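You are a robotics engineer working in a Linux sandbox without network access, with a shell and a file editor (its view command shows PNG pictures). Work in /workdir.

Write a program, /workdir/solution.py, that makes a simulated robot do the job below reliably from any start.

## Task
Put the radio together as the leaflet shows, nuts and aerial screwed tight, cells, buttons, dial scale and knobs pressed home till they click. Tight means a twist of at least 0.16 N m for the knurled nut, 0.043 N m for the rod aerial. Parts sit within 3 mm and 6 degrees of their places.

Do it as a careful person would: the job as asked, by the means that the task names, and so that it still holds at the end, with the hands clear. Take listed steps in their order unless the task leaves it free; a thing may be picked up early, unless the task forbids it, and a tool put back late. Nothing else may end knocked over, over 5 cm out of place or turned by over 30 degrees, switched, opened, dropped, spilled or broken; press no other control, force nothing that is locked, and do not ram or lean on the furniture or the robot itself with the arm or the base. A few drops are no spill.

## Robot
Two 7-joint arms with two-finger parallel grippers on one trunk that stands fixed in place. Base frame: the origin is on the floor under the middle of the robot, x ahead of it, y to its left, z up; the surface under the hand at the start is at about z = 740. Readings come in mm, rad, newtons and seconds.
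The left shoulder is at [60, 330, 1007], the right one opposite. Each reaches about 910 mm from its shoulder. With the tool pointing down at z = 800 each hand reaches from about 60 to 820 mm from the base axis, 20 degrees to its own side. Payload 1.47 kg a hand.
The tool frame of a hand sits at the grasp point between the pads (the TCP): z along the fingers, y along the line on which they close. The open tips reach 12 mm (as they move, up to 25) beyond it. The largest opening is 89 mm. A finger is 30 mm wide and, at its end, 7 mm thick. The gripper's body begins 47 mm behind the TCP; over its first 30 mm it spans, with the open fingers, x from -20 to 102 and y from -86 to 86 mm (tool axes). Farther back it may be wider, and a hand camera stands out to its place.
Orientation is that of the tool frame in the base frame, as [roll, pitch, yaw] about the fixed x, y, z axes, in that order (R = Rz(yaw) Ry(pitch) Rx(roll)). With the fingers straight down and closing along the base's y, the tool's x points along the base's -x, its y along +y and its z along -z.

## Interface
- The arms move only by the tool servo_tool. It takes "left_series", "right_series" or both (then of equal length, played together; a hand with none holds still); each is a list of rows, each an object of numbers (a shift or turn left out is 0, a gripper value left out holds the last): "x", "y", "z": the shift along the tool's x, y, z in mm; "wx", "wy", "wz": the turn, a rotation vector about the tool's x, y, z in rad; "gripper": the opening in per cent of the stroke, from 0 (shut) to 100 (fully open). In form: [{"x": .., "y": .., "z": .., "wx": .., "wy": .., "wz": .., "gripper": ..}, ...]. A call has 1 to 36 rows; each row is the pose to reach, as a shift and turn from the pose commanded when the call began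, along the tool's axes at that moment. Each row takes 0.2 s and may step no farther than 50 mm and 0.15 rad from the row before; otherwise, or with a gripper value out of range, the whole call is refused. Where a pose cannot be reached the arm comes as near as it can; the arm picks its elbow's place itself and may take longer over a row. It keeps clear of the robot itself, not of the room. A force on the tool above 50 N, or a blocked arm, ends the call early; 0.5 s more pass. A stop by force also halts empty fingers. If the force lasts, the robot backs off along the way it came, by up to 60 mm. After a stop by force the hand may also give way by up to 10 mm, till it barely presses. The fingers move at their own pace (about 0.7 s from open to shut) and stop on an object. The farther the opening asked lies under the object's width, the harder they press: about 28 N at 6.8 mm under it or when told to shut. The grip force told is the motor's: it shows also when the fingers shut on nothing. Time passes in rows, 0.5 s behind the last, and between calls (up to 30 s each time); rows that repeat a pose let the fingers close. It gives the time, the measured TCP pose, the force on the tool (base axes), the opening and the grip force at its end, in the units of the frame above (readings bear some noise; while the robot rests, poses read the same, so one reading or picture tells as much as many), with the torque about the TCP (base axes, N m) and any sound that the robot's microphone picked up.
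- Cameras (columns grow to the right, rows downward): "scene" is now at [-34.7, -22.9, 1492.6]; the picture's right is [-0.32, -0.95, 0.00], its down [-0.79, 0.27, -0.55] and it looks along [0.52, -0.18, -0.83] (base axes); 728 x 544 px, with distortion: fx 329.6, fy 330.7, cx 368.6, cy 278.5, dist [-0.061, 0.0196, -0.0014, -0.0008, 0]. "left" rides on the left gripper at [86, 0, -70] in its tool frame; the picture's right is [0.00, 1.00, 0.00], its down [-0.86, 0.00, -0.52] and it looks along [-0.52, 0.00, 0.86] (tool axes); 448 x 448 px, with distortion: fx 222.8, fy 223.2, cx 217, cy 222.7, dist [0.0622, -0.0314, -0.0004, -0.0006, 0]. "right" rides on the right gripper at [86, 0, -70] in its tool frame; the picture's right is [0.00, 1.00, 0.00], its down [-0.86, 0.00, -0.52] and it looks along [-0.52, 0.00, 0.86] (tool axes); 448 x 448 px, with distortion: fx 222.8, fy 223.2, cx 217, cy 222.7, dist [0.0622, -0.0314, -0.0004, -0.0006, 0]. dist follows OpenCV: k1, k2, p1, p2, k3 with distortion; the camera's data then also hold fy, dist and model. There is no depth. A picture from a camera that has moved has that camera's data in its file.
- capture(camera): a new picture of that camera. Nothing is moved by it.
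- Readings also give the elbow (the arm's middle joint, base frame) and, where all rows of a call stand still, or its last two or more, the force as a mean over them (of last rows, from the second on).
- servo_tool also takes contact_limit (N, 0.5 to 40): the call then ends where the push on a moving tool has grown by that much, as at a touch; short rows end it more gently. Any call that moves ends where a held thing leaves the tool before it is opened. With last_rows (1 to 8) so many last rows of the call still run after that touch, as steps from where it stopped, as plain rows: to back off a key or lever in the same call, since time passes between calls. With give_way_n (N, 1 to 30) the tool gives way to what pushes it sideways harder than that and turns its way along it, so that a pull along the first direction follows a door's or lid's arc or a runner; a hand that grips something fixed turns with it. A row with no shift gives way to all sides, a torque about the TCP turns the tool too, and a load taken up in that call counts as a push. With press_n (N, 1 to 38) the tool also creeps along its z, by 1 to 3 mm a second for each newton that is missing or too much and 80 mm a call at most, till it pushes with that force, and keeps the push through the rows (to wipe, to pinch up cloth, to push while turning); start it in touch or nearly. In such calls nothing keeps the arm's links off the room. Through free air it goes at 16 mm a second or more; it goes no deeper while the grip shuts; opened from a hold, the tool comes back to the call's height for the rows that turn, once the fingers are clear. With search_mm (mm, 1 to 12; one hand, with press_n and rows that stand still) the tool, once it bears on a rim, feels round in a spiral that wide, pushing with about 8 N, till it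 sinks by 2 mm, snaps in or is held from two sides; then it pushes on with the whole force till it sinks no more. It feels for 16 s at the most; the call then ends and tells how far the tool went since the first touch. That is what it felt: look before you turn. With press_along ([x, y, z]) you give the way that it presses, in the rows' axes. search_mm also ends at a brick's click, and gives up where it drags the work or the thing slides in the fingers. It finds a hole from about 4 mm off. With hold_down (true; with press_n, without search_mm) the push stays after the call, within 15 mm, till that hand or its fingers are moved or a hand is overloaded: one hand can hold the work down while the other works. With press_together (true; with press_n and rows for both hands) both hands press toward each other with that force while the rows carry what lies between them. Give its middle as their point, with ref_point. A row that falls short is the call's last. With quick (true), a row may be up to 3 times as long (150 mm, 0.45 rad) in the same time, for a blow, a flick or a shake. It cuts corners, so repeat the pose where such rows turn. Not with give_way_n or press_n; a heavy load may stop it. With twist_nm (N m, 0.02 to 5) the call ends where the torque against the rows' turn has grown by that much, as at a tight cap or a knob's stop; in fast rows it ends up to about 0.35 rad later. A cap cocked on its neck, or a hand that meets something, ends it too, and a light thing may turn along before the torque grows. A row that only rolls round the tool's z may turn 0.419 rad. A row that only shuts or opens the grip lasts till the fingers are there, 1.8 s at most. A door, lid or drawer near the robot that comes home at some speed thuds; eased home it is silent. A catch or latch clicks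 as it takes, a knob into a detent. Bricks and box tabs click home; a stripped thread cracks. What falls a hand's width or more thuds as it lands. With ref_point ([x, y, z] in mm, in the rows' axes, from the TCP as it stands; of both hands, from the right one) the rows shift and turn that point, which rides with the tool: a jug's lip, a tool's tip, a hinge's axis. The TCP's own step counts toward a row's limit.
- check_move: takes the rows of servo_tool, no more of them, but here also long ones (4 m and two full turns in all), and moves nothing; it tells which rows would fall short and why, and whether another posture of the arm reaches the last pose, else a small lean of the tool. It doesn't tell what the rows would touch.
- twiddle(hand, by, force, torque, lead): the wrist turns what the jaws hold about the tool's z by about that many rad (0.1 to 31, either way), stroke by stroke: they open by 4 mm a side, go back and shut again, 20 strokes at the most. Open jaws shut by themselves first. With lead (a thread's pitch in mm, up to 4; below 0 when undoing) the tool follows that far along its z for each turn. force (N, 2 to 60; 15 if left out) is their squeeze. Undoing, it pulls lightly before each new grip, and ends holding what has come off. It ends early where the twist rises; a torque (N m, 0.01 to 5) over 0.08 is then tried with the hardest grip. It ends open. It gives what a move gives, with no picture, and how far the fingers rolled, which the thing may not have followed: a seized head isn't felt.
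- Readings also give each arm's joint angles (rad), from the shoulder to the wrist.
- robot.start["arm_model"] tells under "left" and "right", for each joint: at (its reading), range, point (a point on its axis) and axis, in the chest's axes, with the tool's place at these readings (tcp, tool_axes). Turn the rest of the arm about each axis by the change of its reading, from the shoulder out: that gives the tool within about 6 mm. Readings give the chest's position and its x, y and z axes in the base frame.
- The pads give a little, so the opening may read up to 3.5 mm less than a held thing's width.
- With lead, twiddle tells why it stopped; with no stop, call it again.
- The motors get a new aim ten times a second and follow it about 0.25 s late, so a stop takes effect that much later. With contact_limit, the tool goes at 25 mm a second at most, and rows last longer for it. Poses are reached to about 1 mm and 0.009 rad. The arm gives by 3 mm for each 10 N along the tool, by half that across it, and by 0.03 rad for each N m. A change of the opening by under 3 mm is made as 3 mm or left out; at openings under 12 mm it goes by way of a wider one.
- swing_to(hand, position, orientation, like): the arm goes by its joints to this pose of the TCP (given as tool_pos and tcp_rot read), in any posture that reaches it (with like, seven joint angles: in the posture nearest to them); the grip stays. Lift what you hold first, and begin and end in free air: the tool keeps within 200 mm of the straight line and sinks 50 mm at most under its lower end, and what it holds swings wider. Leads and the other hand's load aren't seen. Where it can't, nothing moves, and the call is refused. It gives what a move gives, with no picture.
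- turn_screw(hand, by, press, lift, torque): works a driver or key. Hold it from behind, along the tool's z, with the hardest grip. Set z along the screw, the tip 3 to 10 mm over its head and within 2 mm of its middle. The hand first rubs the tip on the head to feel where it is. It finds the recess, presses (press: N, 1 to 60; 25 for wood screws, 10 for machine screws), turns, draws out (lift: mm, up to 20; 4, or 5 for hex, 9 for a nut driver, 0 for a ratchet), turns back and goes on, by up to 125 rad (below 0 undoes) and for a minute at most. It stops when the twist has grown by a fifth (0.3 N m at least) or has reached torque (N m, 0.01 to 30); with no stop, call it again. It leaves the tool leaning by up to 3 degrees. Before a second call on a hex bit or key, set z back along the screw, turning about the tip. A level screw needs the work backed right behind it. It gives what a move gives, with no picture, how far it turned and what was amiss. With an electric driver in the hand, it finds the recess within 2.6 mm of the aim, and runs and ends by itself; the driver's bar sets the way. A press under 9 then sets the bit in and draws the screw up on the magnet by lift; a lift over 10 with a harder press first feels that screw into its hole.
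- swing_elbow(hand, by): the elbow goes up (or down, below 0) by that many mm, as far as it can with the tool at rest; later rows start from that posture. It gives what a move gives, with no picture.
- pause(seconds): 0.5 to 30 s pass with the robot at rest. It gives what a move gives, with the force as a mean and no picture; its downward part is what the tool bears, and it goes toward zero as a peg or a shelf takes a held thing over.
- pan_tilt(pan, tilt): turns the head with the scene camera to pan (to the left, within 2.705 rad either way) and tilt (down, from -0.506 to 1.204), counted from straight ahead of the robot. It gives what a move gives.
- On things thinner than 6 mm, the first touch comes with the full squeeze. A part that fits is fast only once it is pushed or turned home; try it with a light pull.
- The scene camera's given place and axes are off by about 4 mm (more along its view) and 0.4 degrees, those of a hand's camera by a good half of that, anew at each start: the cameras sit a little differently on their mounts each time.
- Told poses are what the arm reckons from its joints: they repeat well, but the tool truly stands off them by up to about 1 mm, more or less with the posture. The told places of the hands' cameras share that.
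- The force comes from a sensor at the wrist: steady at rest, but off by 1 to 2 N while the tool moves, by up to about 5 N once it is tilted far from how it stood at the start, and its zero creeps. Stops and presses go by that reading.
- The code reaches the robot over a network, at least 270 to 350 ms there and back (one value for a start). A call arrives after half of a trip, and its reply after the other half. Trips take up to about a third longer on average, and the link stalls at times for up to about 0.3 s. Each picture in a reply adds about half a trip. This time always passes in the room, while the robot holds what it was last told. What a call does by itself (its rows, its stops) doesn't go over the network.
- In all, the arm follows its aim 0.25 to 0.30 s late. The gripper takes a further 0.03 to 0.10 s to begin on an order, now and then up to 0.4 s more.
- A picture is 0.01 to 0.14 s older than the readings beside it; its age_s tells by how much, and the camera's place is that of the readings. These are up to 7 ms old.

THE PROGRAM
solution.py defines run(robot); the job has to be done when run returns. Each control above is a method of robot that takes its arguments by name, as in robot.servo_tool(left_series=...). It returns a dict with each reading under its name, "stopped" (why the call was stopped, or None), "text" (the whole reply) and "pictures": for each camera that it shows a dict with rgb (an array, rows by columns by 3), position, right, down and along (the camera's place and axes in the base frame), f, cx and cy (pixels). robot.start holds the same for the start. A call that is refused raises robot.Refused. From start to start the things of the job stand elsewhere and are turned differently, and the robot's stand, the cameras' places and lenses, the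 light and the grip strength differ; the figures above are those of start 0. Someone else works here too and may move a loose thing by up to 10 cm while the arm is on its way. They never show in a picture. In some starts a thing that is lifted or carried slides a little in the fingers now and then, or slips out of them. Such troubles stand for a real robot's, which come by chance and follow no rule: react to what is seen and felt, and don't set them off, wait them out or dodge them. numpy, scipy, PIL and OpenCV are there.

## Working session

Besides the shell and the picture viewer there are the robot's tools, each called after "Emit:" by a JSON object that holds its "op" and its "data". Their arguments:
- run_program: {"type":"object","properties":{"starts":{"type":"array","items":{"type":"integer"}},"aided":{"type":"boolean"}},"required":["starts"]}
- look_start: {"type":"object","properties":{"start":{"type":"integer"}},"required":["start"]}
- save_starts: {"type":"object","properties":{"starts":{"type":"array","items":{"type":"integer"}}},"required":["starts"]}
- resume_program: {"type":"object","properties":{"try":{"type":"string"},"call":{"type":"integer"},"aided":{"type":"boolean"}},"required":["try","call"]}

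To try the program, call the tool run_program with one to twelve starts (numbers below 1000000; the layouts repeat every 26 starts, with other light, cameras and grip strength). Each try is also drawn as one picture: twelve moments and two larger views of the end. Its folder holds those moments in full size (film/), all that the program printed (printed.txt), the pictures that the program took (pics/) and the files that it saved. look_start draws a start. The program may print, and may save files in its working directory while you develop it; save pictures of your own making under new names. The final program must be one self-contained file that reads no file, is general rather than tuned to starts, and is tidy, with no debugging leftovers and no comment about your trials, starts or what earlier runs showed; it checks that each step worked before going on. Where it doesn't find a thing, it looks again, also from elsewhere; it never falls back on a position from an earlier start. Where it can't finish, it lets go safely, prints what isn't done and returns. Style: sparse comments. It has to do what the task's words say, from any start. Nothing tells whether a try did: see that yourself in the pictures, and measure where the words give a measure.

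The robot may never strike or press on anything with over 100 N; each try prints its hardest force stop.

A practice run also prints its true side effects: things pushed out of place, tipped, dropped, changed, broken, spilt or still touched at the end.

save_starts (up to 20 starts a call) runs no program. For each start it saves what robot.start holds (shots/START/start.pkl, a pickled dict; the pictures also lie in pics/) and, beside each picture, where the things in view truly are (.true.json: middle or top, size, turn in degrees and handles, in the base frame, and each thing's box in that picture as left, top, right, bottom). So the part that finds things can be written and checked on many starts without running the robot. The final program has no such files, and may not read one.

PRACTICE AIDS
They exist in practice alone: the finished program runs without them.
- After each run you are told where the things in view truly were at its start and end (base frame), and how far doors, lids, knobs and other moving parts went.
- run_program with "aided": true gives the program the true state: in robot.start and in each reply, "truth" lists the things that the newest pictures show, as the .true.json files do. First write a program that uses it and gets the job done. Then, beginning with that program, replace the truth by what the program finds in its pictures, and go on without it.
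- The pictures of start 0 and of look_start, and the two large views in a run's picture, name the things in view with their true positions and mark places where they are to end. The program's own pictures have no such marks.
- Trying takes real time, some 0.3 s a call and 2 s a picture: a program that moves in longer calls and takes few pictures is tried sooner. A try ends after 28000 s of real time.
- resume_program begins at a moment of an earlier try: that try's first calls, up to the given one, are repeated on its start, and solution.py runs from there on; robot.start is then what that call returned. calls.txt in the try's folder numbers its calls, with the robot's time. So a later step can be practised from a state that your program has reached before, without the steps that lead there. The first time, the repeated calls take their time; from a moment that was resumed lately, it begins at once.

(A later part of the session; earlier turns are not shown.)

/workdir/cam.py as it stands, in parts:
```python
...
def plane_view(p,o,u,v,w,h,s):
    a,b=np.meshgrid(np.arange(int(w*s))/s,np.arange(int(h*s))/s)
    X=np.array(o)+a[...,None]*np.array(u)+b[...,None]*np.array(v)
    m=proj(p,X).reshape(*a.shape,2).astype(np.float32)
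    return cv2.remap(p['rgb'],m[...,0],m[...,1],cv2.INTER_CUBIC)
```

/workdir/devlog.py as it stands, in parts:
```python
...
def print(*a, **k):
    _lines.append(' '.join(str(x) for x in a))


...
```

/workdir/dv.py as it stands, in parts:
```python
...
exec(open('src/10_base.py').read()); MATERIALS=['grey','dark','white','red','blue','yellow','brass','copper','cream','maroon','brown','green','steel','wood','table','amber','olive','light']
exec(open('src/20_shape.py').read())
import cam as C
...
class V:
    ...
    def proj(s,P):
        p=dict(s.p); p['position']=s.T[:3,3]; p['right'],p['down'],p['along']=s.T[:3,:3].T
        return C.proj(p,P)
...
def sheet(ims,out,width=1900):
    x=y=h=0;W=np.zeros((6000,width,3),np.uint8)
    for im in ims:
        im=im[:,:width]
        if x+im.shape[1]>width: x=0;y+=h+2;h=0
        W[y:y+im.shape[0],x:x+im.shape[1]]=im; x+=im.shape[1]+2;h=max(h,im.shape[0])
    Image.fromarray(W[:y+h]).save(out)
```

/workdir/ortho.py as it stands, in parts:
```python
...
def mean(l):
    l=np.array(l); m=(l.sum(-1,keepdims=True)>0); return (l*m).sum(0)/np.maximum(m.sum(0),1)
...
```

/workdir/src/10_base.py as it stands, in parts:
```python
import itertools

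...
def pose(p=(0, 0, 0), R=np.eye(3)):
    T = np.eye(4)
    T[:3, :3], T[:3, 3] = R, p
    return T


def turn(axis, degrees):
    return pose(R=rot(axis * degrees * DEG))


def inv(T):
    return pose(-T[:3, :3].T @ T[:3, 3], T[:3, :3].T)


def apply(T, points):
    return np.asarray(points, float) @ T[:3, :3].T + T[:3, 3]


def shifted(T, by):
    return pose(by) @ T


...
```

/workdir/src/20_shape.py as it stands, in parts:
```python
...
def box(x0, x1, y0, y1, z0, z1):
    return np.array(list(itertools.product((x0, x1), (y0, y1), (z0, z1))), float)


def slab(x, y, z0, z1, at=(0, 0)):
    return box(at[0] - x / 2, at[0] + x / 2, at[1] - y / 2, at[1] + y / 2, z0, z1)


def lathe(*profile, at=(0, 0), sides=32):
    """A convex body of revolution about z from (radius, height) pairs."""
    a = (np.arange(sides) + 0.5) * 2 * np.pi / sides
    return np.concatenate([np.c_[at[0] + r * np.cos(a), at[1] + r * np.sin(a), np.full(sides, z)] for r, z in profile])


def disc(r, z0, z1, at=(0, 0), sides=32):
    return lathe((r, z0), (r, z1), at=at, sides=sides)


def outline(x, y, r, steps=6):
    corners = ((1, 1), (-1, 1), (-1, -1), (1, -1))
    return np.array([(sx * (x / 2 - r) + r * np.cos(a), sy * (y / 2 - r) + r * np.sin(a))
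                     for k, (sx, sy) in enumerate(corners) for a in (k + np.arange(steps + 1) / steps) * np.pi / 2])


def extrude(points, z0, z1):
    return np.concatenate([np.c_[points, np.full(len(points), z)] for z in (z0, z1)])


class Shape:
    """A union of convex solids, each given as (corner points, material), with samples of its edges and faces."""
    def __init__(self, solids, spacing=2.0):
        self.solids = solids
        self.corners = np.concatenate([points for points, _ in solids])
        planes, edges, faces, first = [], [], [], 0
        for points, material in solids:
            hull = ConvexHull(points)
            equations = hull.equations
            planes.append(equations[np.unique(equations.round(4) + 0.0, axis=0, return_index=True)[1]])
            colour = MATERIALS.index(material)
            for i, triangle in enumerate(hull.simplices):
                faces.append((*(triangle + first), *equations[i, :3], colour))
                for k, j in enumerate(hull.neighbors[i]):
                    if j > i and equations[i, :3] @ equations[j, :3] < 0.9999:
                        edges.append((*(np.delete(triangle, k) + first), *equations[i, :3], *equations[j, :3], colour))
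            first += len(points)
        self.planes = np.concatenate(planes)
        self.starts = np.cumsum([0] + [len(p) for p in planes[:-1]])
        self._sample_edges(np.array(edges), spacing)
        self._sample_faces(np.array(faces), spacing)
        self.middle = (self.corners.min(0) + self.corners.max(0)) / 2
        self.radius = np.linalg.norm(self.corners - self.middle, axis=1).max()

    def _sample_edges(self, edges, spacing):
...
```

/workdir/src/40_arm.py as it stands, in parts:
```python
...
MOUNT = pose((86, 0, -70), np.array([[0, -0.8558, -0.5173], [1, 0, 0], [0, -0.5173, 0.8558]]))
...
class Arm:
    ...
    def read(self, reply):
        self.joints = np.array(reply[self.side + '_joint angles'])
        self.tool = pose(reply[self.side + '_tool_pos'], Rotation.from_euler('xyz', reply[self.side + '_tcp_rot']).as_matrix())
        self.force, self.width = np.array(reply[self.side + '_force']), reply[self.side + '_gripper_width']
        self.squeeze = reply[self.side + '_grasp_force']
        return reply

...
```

```bash
cd /workdir && cat > dl.py <<'E'
"""dev: load logs"""
import pickle,glob,cv2,numpy as np
def load(run):
    start,log=pickle.load(open(f'runs/{run}/log.pkl','rb'))
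    last=dict(start); pics=[]
    for n,(name,k,r,t) in enumerate(log):
        if isinstance(r,str): continue
        for c,p in r['pictures'].items():
            p['rgb']=cv2.imdecode(p['rgb'],1); p['side']=c; p['n']=n+1; p['state']=dict(last); pics.append(p)
        last.update({a:b for a,b in r.items() if a!='pictures'})
    return start,log,pics
SURVEYS=sorted(r[5:] for r in glob.glob('runs/009_*')+glob.glob('runs/010_*'))
E
cat > t2.py <<'E'
from dl import *
import cam as C
np.set_printoptions(precision=2,suppress=True,linewidth=200)
g=np.mgrid[220:900:10,-800:340:10].reshape(2,-1).T; P=np.c_[g,np.full(len(g),740)]
for run in SURVEYS:
    s,log,pics=load(run); out=[]
    for p in pics:
        u=C.proj(p,P); c=(P-p['position'])@np.array(p['along']); d=np.linalg.norm(P-p['position'],axis=1)
        ok=(u>0).all(1)&(u[:,0]<447)&(u[:,1]<255)&(c>.55*d)
        f=np.log(p['rgb'][u[ok,1].astype(int),u[ok,0].astype(int)]+8.)
        f=np.c_[f[:,1],f[:,0]-f[:,1],f[:,2]-f[:,1]]; f=f[f[:,1]<.05]
        out.append(np.median(f,0))
    o=np.array(out); print(run,'l',o[:,0],'a',o[:6,1].mean().round(2),o[:6,1].std().round(3),o[6:,1].mean().round(2),'b',o[:6,2].mean().round(2),o[:6,2].std().round(3),o[6:,2].mean().round(2))
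E
python3 t2.py; cat ortho.py; python3 - <<'E'
from dl import *
import cam as C
from PIL import Image
s,log,pics=load('010_start0')
L=pickle.load(open('tmp/ba_007_start0.pkl','rb'))
from ortho import *
ims=[]
for z in (748,):
    a=[C.plane_view(p,(700,130,z),(0,-1,0),(-1,0,0),310,260,3) for p in (pics[1],pics[8])]
    ims+=a
from dv import sheet
for im in ims:
    for k in range(0,310,10): cv2.line(im,(k*3,0),(k*3,6 if k%50 else 14),(255,0,255))
    for k in range(0,260,10): cv2.line(im,(0,k*3),(6 if k%50 else 14,k*3),(255,0,255))
sheet(ims,'tmp/a.png')
E
```

```text
009_start1 l [4.95 4.86 4.9  4.88 4.94 4.99 4.99 4.91 4.92 4.9 ] a -0.05 0.006 -0.07 b -0.22 0.006 -0.23
009_start17 l [4.84 5.08 4.97 4.83 4.8  4.88 4.95 4.9  4.96 4.91] a -0.11 0.005 -0.13 b -0.12 0.005 -0.13
009_start19 l [5.01 5.18 5.14 4.98 4.96 4.98 5.18 4.98 5.05 4.95] a -0.09 0.008 -0.08 b -0.22 0.01 -0.2
009_start7 l [5.12 5.21 5.23 4.98 4.93 5.1  5.   5.1  4.99 5.02] a -0.07 0.007 -0.07 b -0.18 0.011 -0.17
010_start0 l [5.1  5.05 5.02 4.96 5.01 4.96 5.16 5.24 5.23 5.22] a -0.01 0.005 -0.06 b -0.24 0.006 -0.21
010_start10 l [4.85 4.77 4.91 4.75 4.8  4.73 4.81 4.8  4.86 4.76] a -0.09 0.009 -0.14 b -0.13 0.01 -0.1
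010_start16 l [4.92 4.93 4.92 4.81 4.86 4.84 4.96 5.06 4.95 4.93] a -0.1 0.006 -0.11 b -0.21 0.007 -0.19
010_start18 l [4.97 5.04 5.06 4.97 5.   4.98 5.08 5.   5.12 5.09] a -0.11 0.006 -0.1 b -0.11 0.006 -0.17
010_start21 l [4.92 5.   5.   4.95 5.01 4.98 4.99 5.   4.97 4.96] a -0.04 0.005 -0.04 b -0.25 0.005 -0.27
010_start25 l [4.9  4.95 4.96 4.86 4.88 4.88 4.94 4.9  4.84 4.88] a -0.1 0.008 -0.11 b -0.15 0.006 -0.18
010_start6 l [4.88 4.95 5.02 4.83 4.94 4.95 4.96 4.95 5.02 4.92] a -0.09 0.007 -0.09 b -0.17 0.006 -0.14
010_start9 l [5.18 5.3  5.23 5.2  5.18 5.18 5.08 5.03 5.11 5.11] a -0.08 0.004 -0.12 b -0.17 0.004 -0.15
from cam import *
def grid(im,x0,y0,s,step=10,flipy=True):
    im=np.ascontiguousarray(im); H,W=im.shape[:2]
    for a in range(int(np.ceil(x0/step))*step,int(x0+W/s),step):
        u=int(round((a-x0)*s)); im[::4,min(u,W-1)]=(0,160,255); cv2.putText(im,str(a),(u+2,12),0,.42,(255,0,255))
    for b in range(int(np.floor(y0/step))*step,int(y0-H/s),-step):
        v=int(round((y0-b)*s)); im[min(v,H-1),::4]=(0,160,255); cv2.putText(im,str(b),(2,v-2),0,.42,(255,0,255))
    return im
def frame(x,y,z,yaw):
    a=np.radians(yaw); return np.array([x,y,z]),np.array([np.cos(a),np.sin(a),0]),np.array([-np.sin(a),np.cos(a),0]),np.array([0,0,1.])
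def top(ps,fr,z,x0,x1,y0,y1,s):
    o,ex,ey,ez=fr
    return [plane_view(p,o+ex*x0+ey*y1+ez*z,ex,-ey,x1-x0,y1-y0,s).astype(np.float32) for p in ps]
def front(ps,fr,y,x0,x1,z0,z1,s):
    o,ex,ey,ez=fr
    return [plane_view(p,o+ex*x0+ey*y+ez*z1,ex,-ez,x1-x0,z1-z0,s).astype(np.float32) for p in ps]
def side(ps,fr,x,y0,y1,z0,z1,s):
    o,ex,ey,ez=fr
    return [plane_view(p,o+ex*x+ey*y0+ez*z1,ey,-ez,y1-y0,z1-z0,s).astype(np.float32) for p in ps]
def mean(l):
    l=np.array(l); m=(l.sum(-1,keepdims=True)>0); return (l*m).sum(0)/np.maximum(m.sum(0),1)
def show(im,g=1.5): return np.clip(im*g,0,255).astype(np.uint8)
```

View /workdir/tmp/a.png

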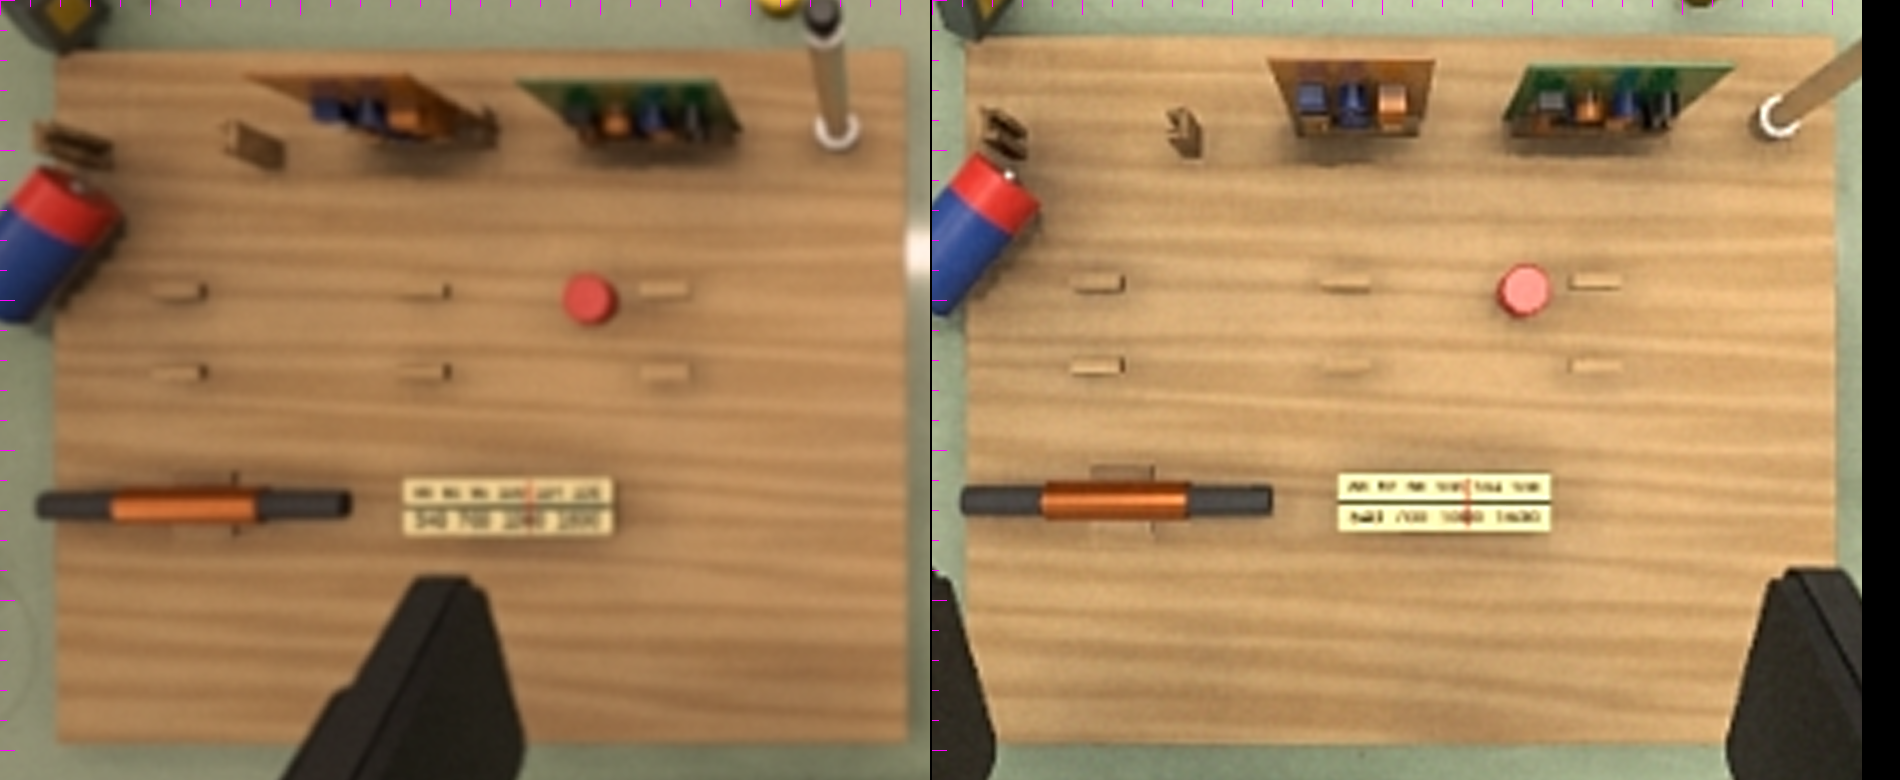

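```bash
cd /workdir && cat > src/15_colour.py <<'E'
# Colours relative to the table top, as logarithms: brightness, red and blue over green, and their spreads.
COLOURS = {
    'table': (0, 0, 0, 0.3, 0.04, 0.04), 'wood': (0, 0.33, -0.2, 0.3, 0.06, 0.08), 'paper': (0.3, 0.1, 0.1, 0.3, 0.05, 0.05),
    'grey': (-0.3, 0.1, 0.2, 0.3, 0.05, 0.05), 'dark': (-1, 0.1, 0.2, 0.3, 0.05, 0.05), 'steel': (0, 0.1, 0.2, 0.3, 0.05, 0.05),
    'light': (0, 0.1, 0.2, 0.3, 0.05, 0.05), 'iron': (0, 0.1, 0.2, 0.3, 0.05, 0.05), 'red': (0, 0.1, 0.2, 0.3, 0.05, 0.05),
    'yellow': (0, 0.1, 0.2, 0.3, 0.05, 0.05), 'blue': (0, 0.1, 0.2, 0.3, 0.05, 0.05), 'navy': (0, 0.1, 0.2, 0.3, 0.05, 0.05),
    'brass': (0, 0.1, 0.2, 0.3, 0.05, 0.05), 'copper': (0, 0.1, 0.2, 0.3, 0.05, 0.05), 'cream': (0, 0.1, 0.2, 0.3, 0.05, 0.05),
    'ivory': (0, 0.1, 0.2, 0.3, 0.05, 0.05), 'maroon': (0, 0.1, 0.2, 0.3, 0.05, 0.05), 'olive': (0, 0.1, 0.2, 0.3, 0.05, 0.05),
    'brown': (0, 0.1, 0.2, 0.3, 0.05, 0.05), 'amber': (0, 0.1, 0.2, 0.3, 0.05, 0.05), 'green': (0, 0.1, 0.2, 0.3, 0.05, 0.05)}
MATERIALS = [*COLOURS, 'plain', 'rough']


E
python3 - <<'E'
s=open('src/20_shape.py').read()
s=s.replace("if j > i and equations[i, :3] @ equations[j, :3] < 0.9999:","if j > i and material != 'rough' and equations[i, :3] @ equations[j, :3] < 0.9999:")
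s=s.replace("self._sample_edges(np.array(edges), spacing)","self._sample_edges(np.reshape(edges, (-1, 9)), spacing)")
s=s.replace("        self.middle = (self.corners.min(0) + self.corners.max(0)) / 2\n","        self.low, self.high = self.corners.min(0), self.corners.max(0)\n        self.middle = (self.low + self.high) / 2\n")
open('src/20_shape.py','w').write(s)
E
cat > src/30_parts.py <<'E'
# ---------------------------------------------------------------- the kit
# A part's frame has x along its length, y toward the radio's back and z up as it rests on the table.

TABLE = 740.0
SIDES = (-1, 1)
CELL_XS, STUD_XS, STEM_XS = (-53, 0, 53), (-75, 75), (-54, -28, -2)


def moved(T, solids):
    return [(apply(T, points), material) for points, material in solids]


def frame(x, y, wall, z0, z1, at):
    return [slab(wall, y, z0, z1, (at[0] + s * (x - wall) / 2, at[1])) for s in SIDES] + \
           [slab(x - 2 * wall, wall, z0, z1, (at[0], at[1] + s * (y - wall) / 2)) for s in SIDES]


def chassis_solids():
    grey = [np.r_[extrude(outline(169, 83, 6), 6, 9.5), extrude(outline(166, 80, 4.5), 9.5, 11)], *frame(28, 17, 1.6, 11, 15, (-42, 1))]
    marks = []
    for s in SIDES:
        grey += [slab(2.3, 16, 11, 36.5, (s * 79.5, 25)), slab(2.2, 16, 11, 51.6, (s * 26.5, 25))]
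        grey += [slab(2.2, 2.6, 51.6, 63.5, (s * 26.5, 25 + t * 6.7)) for t in SIDES]
        for x, y, reach, depth, slot, top in ((-38, -34, 32, 9.7, 3.3, 42), (40, -28, 31, 8.3, 2.1, 37.5), (38, -3, 25, 8.3, 2.1, 37.5)):
            grey += [slab(6, (depth - slot) / 2, 11, top, (x + s * (reach - 3), y + t * (depth + slot) / 4)) for t in SIDES]
            grey.append(slab(2.5, slot, 11, top, (x + s * (reach - 1.25), y)))
    for x in CELL_XS:
        grey += [slab(6.7, 1.8, 11, 23.5, (x + s * 17.5, 25 + t * 14.2)) for s in SIDES for t in SIDES]
        marks += frame(34.4, 13.8, 1.9, 11, 11.15, (x - 0.8, 24.9))
    return [(extrude(outline(178, 92, 10), 0, 6), 'grey'), *((solid, 'grey') for solid in grey), *((mark, 'plain') for mark in marks),
            *((lathe((2.9, 11), (2.9, 111.5), (1.9, 113), at=(x, 0), sides=16), 'steel') for x in STUD_XS)]


def cabinet_solids():
    outer, inner = outline(178, 92, 10), outline(170.6, 84.6, 6.3)
    return [*((extrude(np.array([outer[k - 1], outer[k], inner[k], inner[k - 1]]), 0, 88), 'maroon') for k in range(len(outer))),
            (box(-76, 76, -46.3, -46, 7.5, 80.5), 'olive')]


def panel_solids():
    solids = [(extrude(outline(178, 92, 10), 5.2, 9.2), 'cream'), (slab(160, 74, 0, 5.2), 'rough'), (slab(73.3, 23.3, 9.2, 20, (0, -28)), 'dark'),
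              (disc(6.6, 9.2, 10, (44, 29)), 'steel'), (lathe((2, 9.2), (2, 17.5), (1, 19), at=(44, 29), sides=16), 'steel')]
    for x, colour in zip(STEM_XS, ('red', 'yellow', 'blue')):
        solids += [(slab(20, 16, 9.2, 9.35, (x, 29)), colour), (lathe((2.2, 9.2), (2.2, 15), (1.2, 16.5), at=(x, 29), sides=16), 'dark')]
    for s in SIDES:
        solids += [(disc(3.2, 9.2, 9.35, (s * 75, 0), 16), 'plain'), (disc(5.6, 9.2, 9.8, (s * 60, -28)), 'steel'),
                   (lathe((3, 9.2), (3, 18.5), (2, 20), at=(s * 60, -28), sides=16), 'steel')]
    return solids


def handle_solids():
    solids = [(slab(73.5, 15.6, 31, 37), 'brown')]
    for s in SIDES:
        solids += [(slab(38.4, 16, 0, 3.7, (s * 66.8, 0)), 'steel'), (disc(3.2, 3.7, 3.85, (s * 75, 0), 16), 'plain'),
                   (np.array([(s * x, y, z) for x, z in ((47.6, 0), (49.6, 3.7), (35.5, 32), (33, 32)) for y in (-8, 8)]), 'steel')]
    return solids


def board_solids(width, height, parts_top, colour):
    return [(slab(width, 1.6, 0, height), colour), (box(6 - width / 2, width / 2 - 6, -9, -0.8, 15, parts_top), 'rough')]


def tray_solids():
    rough = [slab(18, 4, 8, 13, (x, y)) for x in (-100, -17, 66) for y in (8, 35.5)] + [slab(22, 3, 8, 11, (-91, y)) for y in (-27, -47)]
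    rough += [slab(8, 11, 8, 40, (x, 85)) for x in (-128, -70)] + [slab(48, 10, 8, 22, (-12, 87)), slab(60, 10, 8, 22, (64, 87))]
    return [(slab(287, 236, 0, 8), 'wood'), *((solid, 'rough') for solid in rough)]


def button_solids(colour):
    return [(lathe((8, 0), (8, 12), (7.2, 12.8)), colour)]


LYING = turn(Y, 90)
SOLIDS = {
    'chassis': chassis_solids(), 'cabinet': cabinet_solids(), 'panel': panel_solids(), 'handle': handle_solids(), 'tray': tray_solids(),
    'leaflet': moved(turn(X, -29), [(box(-210, 210, 0, 1.5, 1, 300), 'paper')]),
    'transformer': [(slab(24, 13, 0, 22), 'iron'), (slab(12.7, 13.4, 6, 18), 'yellow')],
    'speaker': [(slab(58, 58, 0, 3), 'steel'), (lathe((22, 3), (13, 13)), 'steel'), (disc(13.1, 13, 21), 'dark')],
    'amplifier': board_solids(44, 70, 50, 'amber'), 'tuner': board_solids(56, 60, 40, 'green'),
    'cell': moved(LYING, [(disc(12.55, -24.5, 11), 'navy'), (disc(12.7, 11, 22.5), 'red'), (disc(3.6, 22.5, 24.5, sides=16), 'steel')]),
    'rod': moved(LYING, [(disc(5, -50, 50, sides=24), 'dark'), (disc(6.4, -23, 23, sides=24), 'copper')]),
    'nut': [(disc(5.3, 0, 4, sides=16), 'brass'), (disc(11, 4, 13), 'brass'), (disc(3.2, 13, 13.15, sides=16), 'plain')],
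    'red button': button_solids('red'), 'yellow button': button_solids('yellow'), 'blue button': button_solids('blue'),
    'dial scale': [(slab(68, 18, 0, 3.6), 'ivory'), (slab(68, 1, 3.6, 3.75), 'plain'), (box(6.1, 7.2, -7.5, 7.5, 3.6, 3.9), 'red')],
    'volume knob': [(lathe((10.8, 0), (10.8, 14), (9.3, 15.5)), 'dark')],
    'tuning knob': [(lathe((14, 0), (14, 14), (12.5, 15.5)), 'light')],
    'aerial': [(disc(6.5, 0, 10, sides=16), 'steel'), (disc(4.5, 10, 96, sides=16), 'steel'), (disc(3, 96, 102, sides=16), 'steel'),
               (lathe((4.2, 102), (4.2, 107), (3.2, 109), sides=16), 'dark')]}


@functools.lru_cache(None)
def shape_of(kind):
    size = np.ptp(np.concatenate([points for points, _ in SOLIDS[kind]]), axis=0).max()
    return Shape(SOLIDS[kind], max(1.2, size / 60))


def fingertip(opening):
    """How far the fingers reach beyond the tool's point."""
    return np.sqrt(55 ** 2 - (opening / 2 - 9) ** 2) - 30.04


@functools.lru_cache(None)
def gripper(opening):
    pad, tip, knuckle = opening / 2, fingertip(opening), 50 + 0.41 * opening
    solids = [np.r_[slab(48, 104, -47, -50), slab(75, 106, -100, -145)], disc(45, -260, -145, sides=16), box(-58, -33, -18, 18, -120, -80),
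              np.array([(x, y, z) for x, z in ((102, -77), (84, -62), (72, -72), (38, -115), (38, -128), (92, -90)) for y in (-20, 20)])]
    for s in SIDES:
        for half, profile in ((15.5, ((pad, tip), (pad + 7, tip), (pad + 7, tip - 12), (pad, tip - 12))),
                              (16, ((pad, tip - 10), (pad + 9, tip - 10), (pad + 14, tip - 16), (pad + 14, tip - 44), (pad, tip - 44))),
                              (12, ((pad, tip - 42), (pad + 14, tip - 42), (pad + 30, tip - 52), (knuckle, -44), (knuckle, -77), (20, -77), (min(pad, 20), -47)))):
            solids.append(np.array([(x, s * y, z) for y, z in profile for x in (-half, half)]))
    return Shape([(solid, 'rough') for solid in solids], 4.0)


E
sed -i 's/^import itertools/import functools\nimport itertools/' src/10_base.py
cat > t3.py <<'E'
import time
for f in ('10_base','15_colour','20_shape','30_parts','40_arm'): exec(open(f'src/{f}.py').read())
for k in SOLIDS:
    t=time.time(); s=shape_of(k); print(k,len(s.planes),len(s.edge),len(s.face),round(time.time()-t,2),end=' | ')
t=time.time(); g=gripper(25); print(len(g.face),time.time()-t)
import cam as C
from dv import sheet
ims=[]
for n,w in (('062',88.8),('065',24.8),('069',0)):
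    p=C.load(f'runs/008_start0/pics/{n}_right.png'); im=np.clip((p['rgb']/255)**.6*255,0,255).astype(np.uint8); im=cv2.resize(im,None,fx=1.4,fy=1.4)
    M=shifted(MOUNT,(0.1,-1.7,-5.5)); p['position']=M[:3,3]; p['right'],p['down'],p['along']=M[:3,:3].T
    for pts,_ in gripper(w).solids[4:]:
        c=apply(inv(M),pts); u=c[:,:2]/c[:,2:]; u=u*(1+.0622*np.minimum((u*u).sum(1),1.)-.0314*np.minimum((u*u).sum(1),1.)**2)[:,None]*p['f']+[p['cx'],p['cy']]
        cv2.polylines(im,[cv2.convexHull((u*1.4).astype(np.int32))],True,(255,0,255))
    ims.append(im[300:])
for n,w,k in (('073',88.8,'074'),('080',0,'081'),('061',88.8,'062'),('068',0,'069')):
    p=C.load(f'runs/008_start0/pics/{n}_left.png'); r=C.load(f'runs/008_start0/pics/{k}_right.png')
    T=pose(r['position'],np.array([r['right'],r['down'],r['along']]).T)@inv(MOUNT)
    im=cv2.resize(np.clip((p['rgb']/255)**.7*255,0,255).astype(np.uint8),None,fx=2.5,fy=2.5,interpolation=cv2.INTER_CUBIC)
    for pts,_ in gripper(w).solids: cv2.polylines(im,[cv2.convexHull((C.proj(p,apply(T,pts))*2.5).astype(np.int32))],True,(255,0,255))
    ims.append(im[480:980,250:700][::-1,::-1])
sheet(ims,'tmp/a.png')
E
python3 t3.py
```

```text
chassis 480 3966 6380 0.13 | cabinet 174 2216 10665 0.05 | panel 402 1556 4540 0.04 | handle 66 452 1075 0.01 | tray 78 444 6625 0.01 | leaflet 6 416 5170 0.0 | transformer 12 280 1583 0.0 | speaker 74 1224 5964 0.01 | amplifier 12 384 5293 0.0 | tuner 12 392 5710 0.0 | cell 86 1600 3307 0.01 | rod 52 1536 1372 0.01 | nut 70 528 1053 0.01 | red button 66 448 707 0.0 | yellow button 66 448 707 0.0 | blue button 66 448 707 0.0 | dial scale 18 576 2149 0.0 | volume knob 66 640 1192 0.0 | tuning knob 66 640 1740 0.0 | aerial 88 1104 1032 0.01 | 6894 0.007000923156738281
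```

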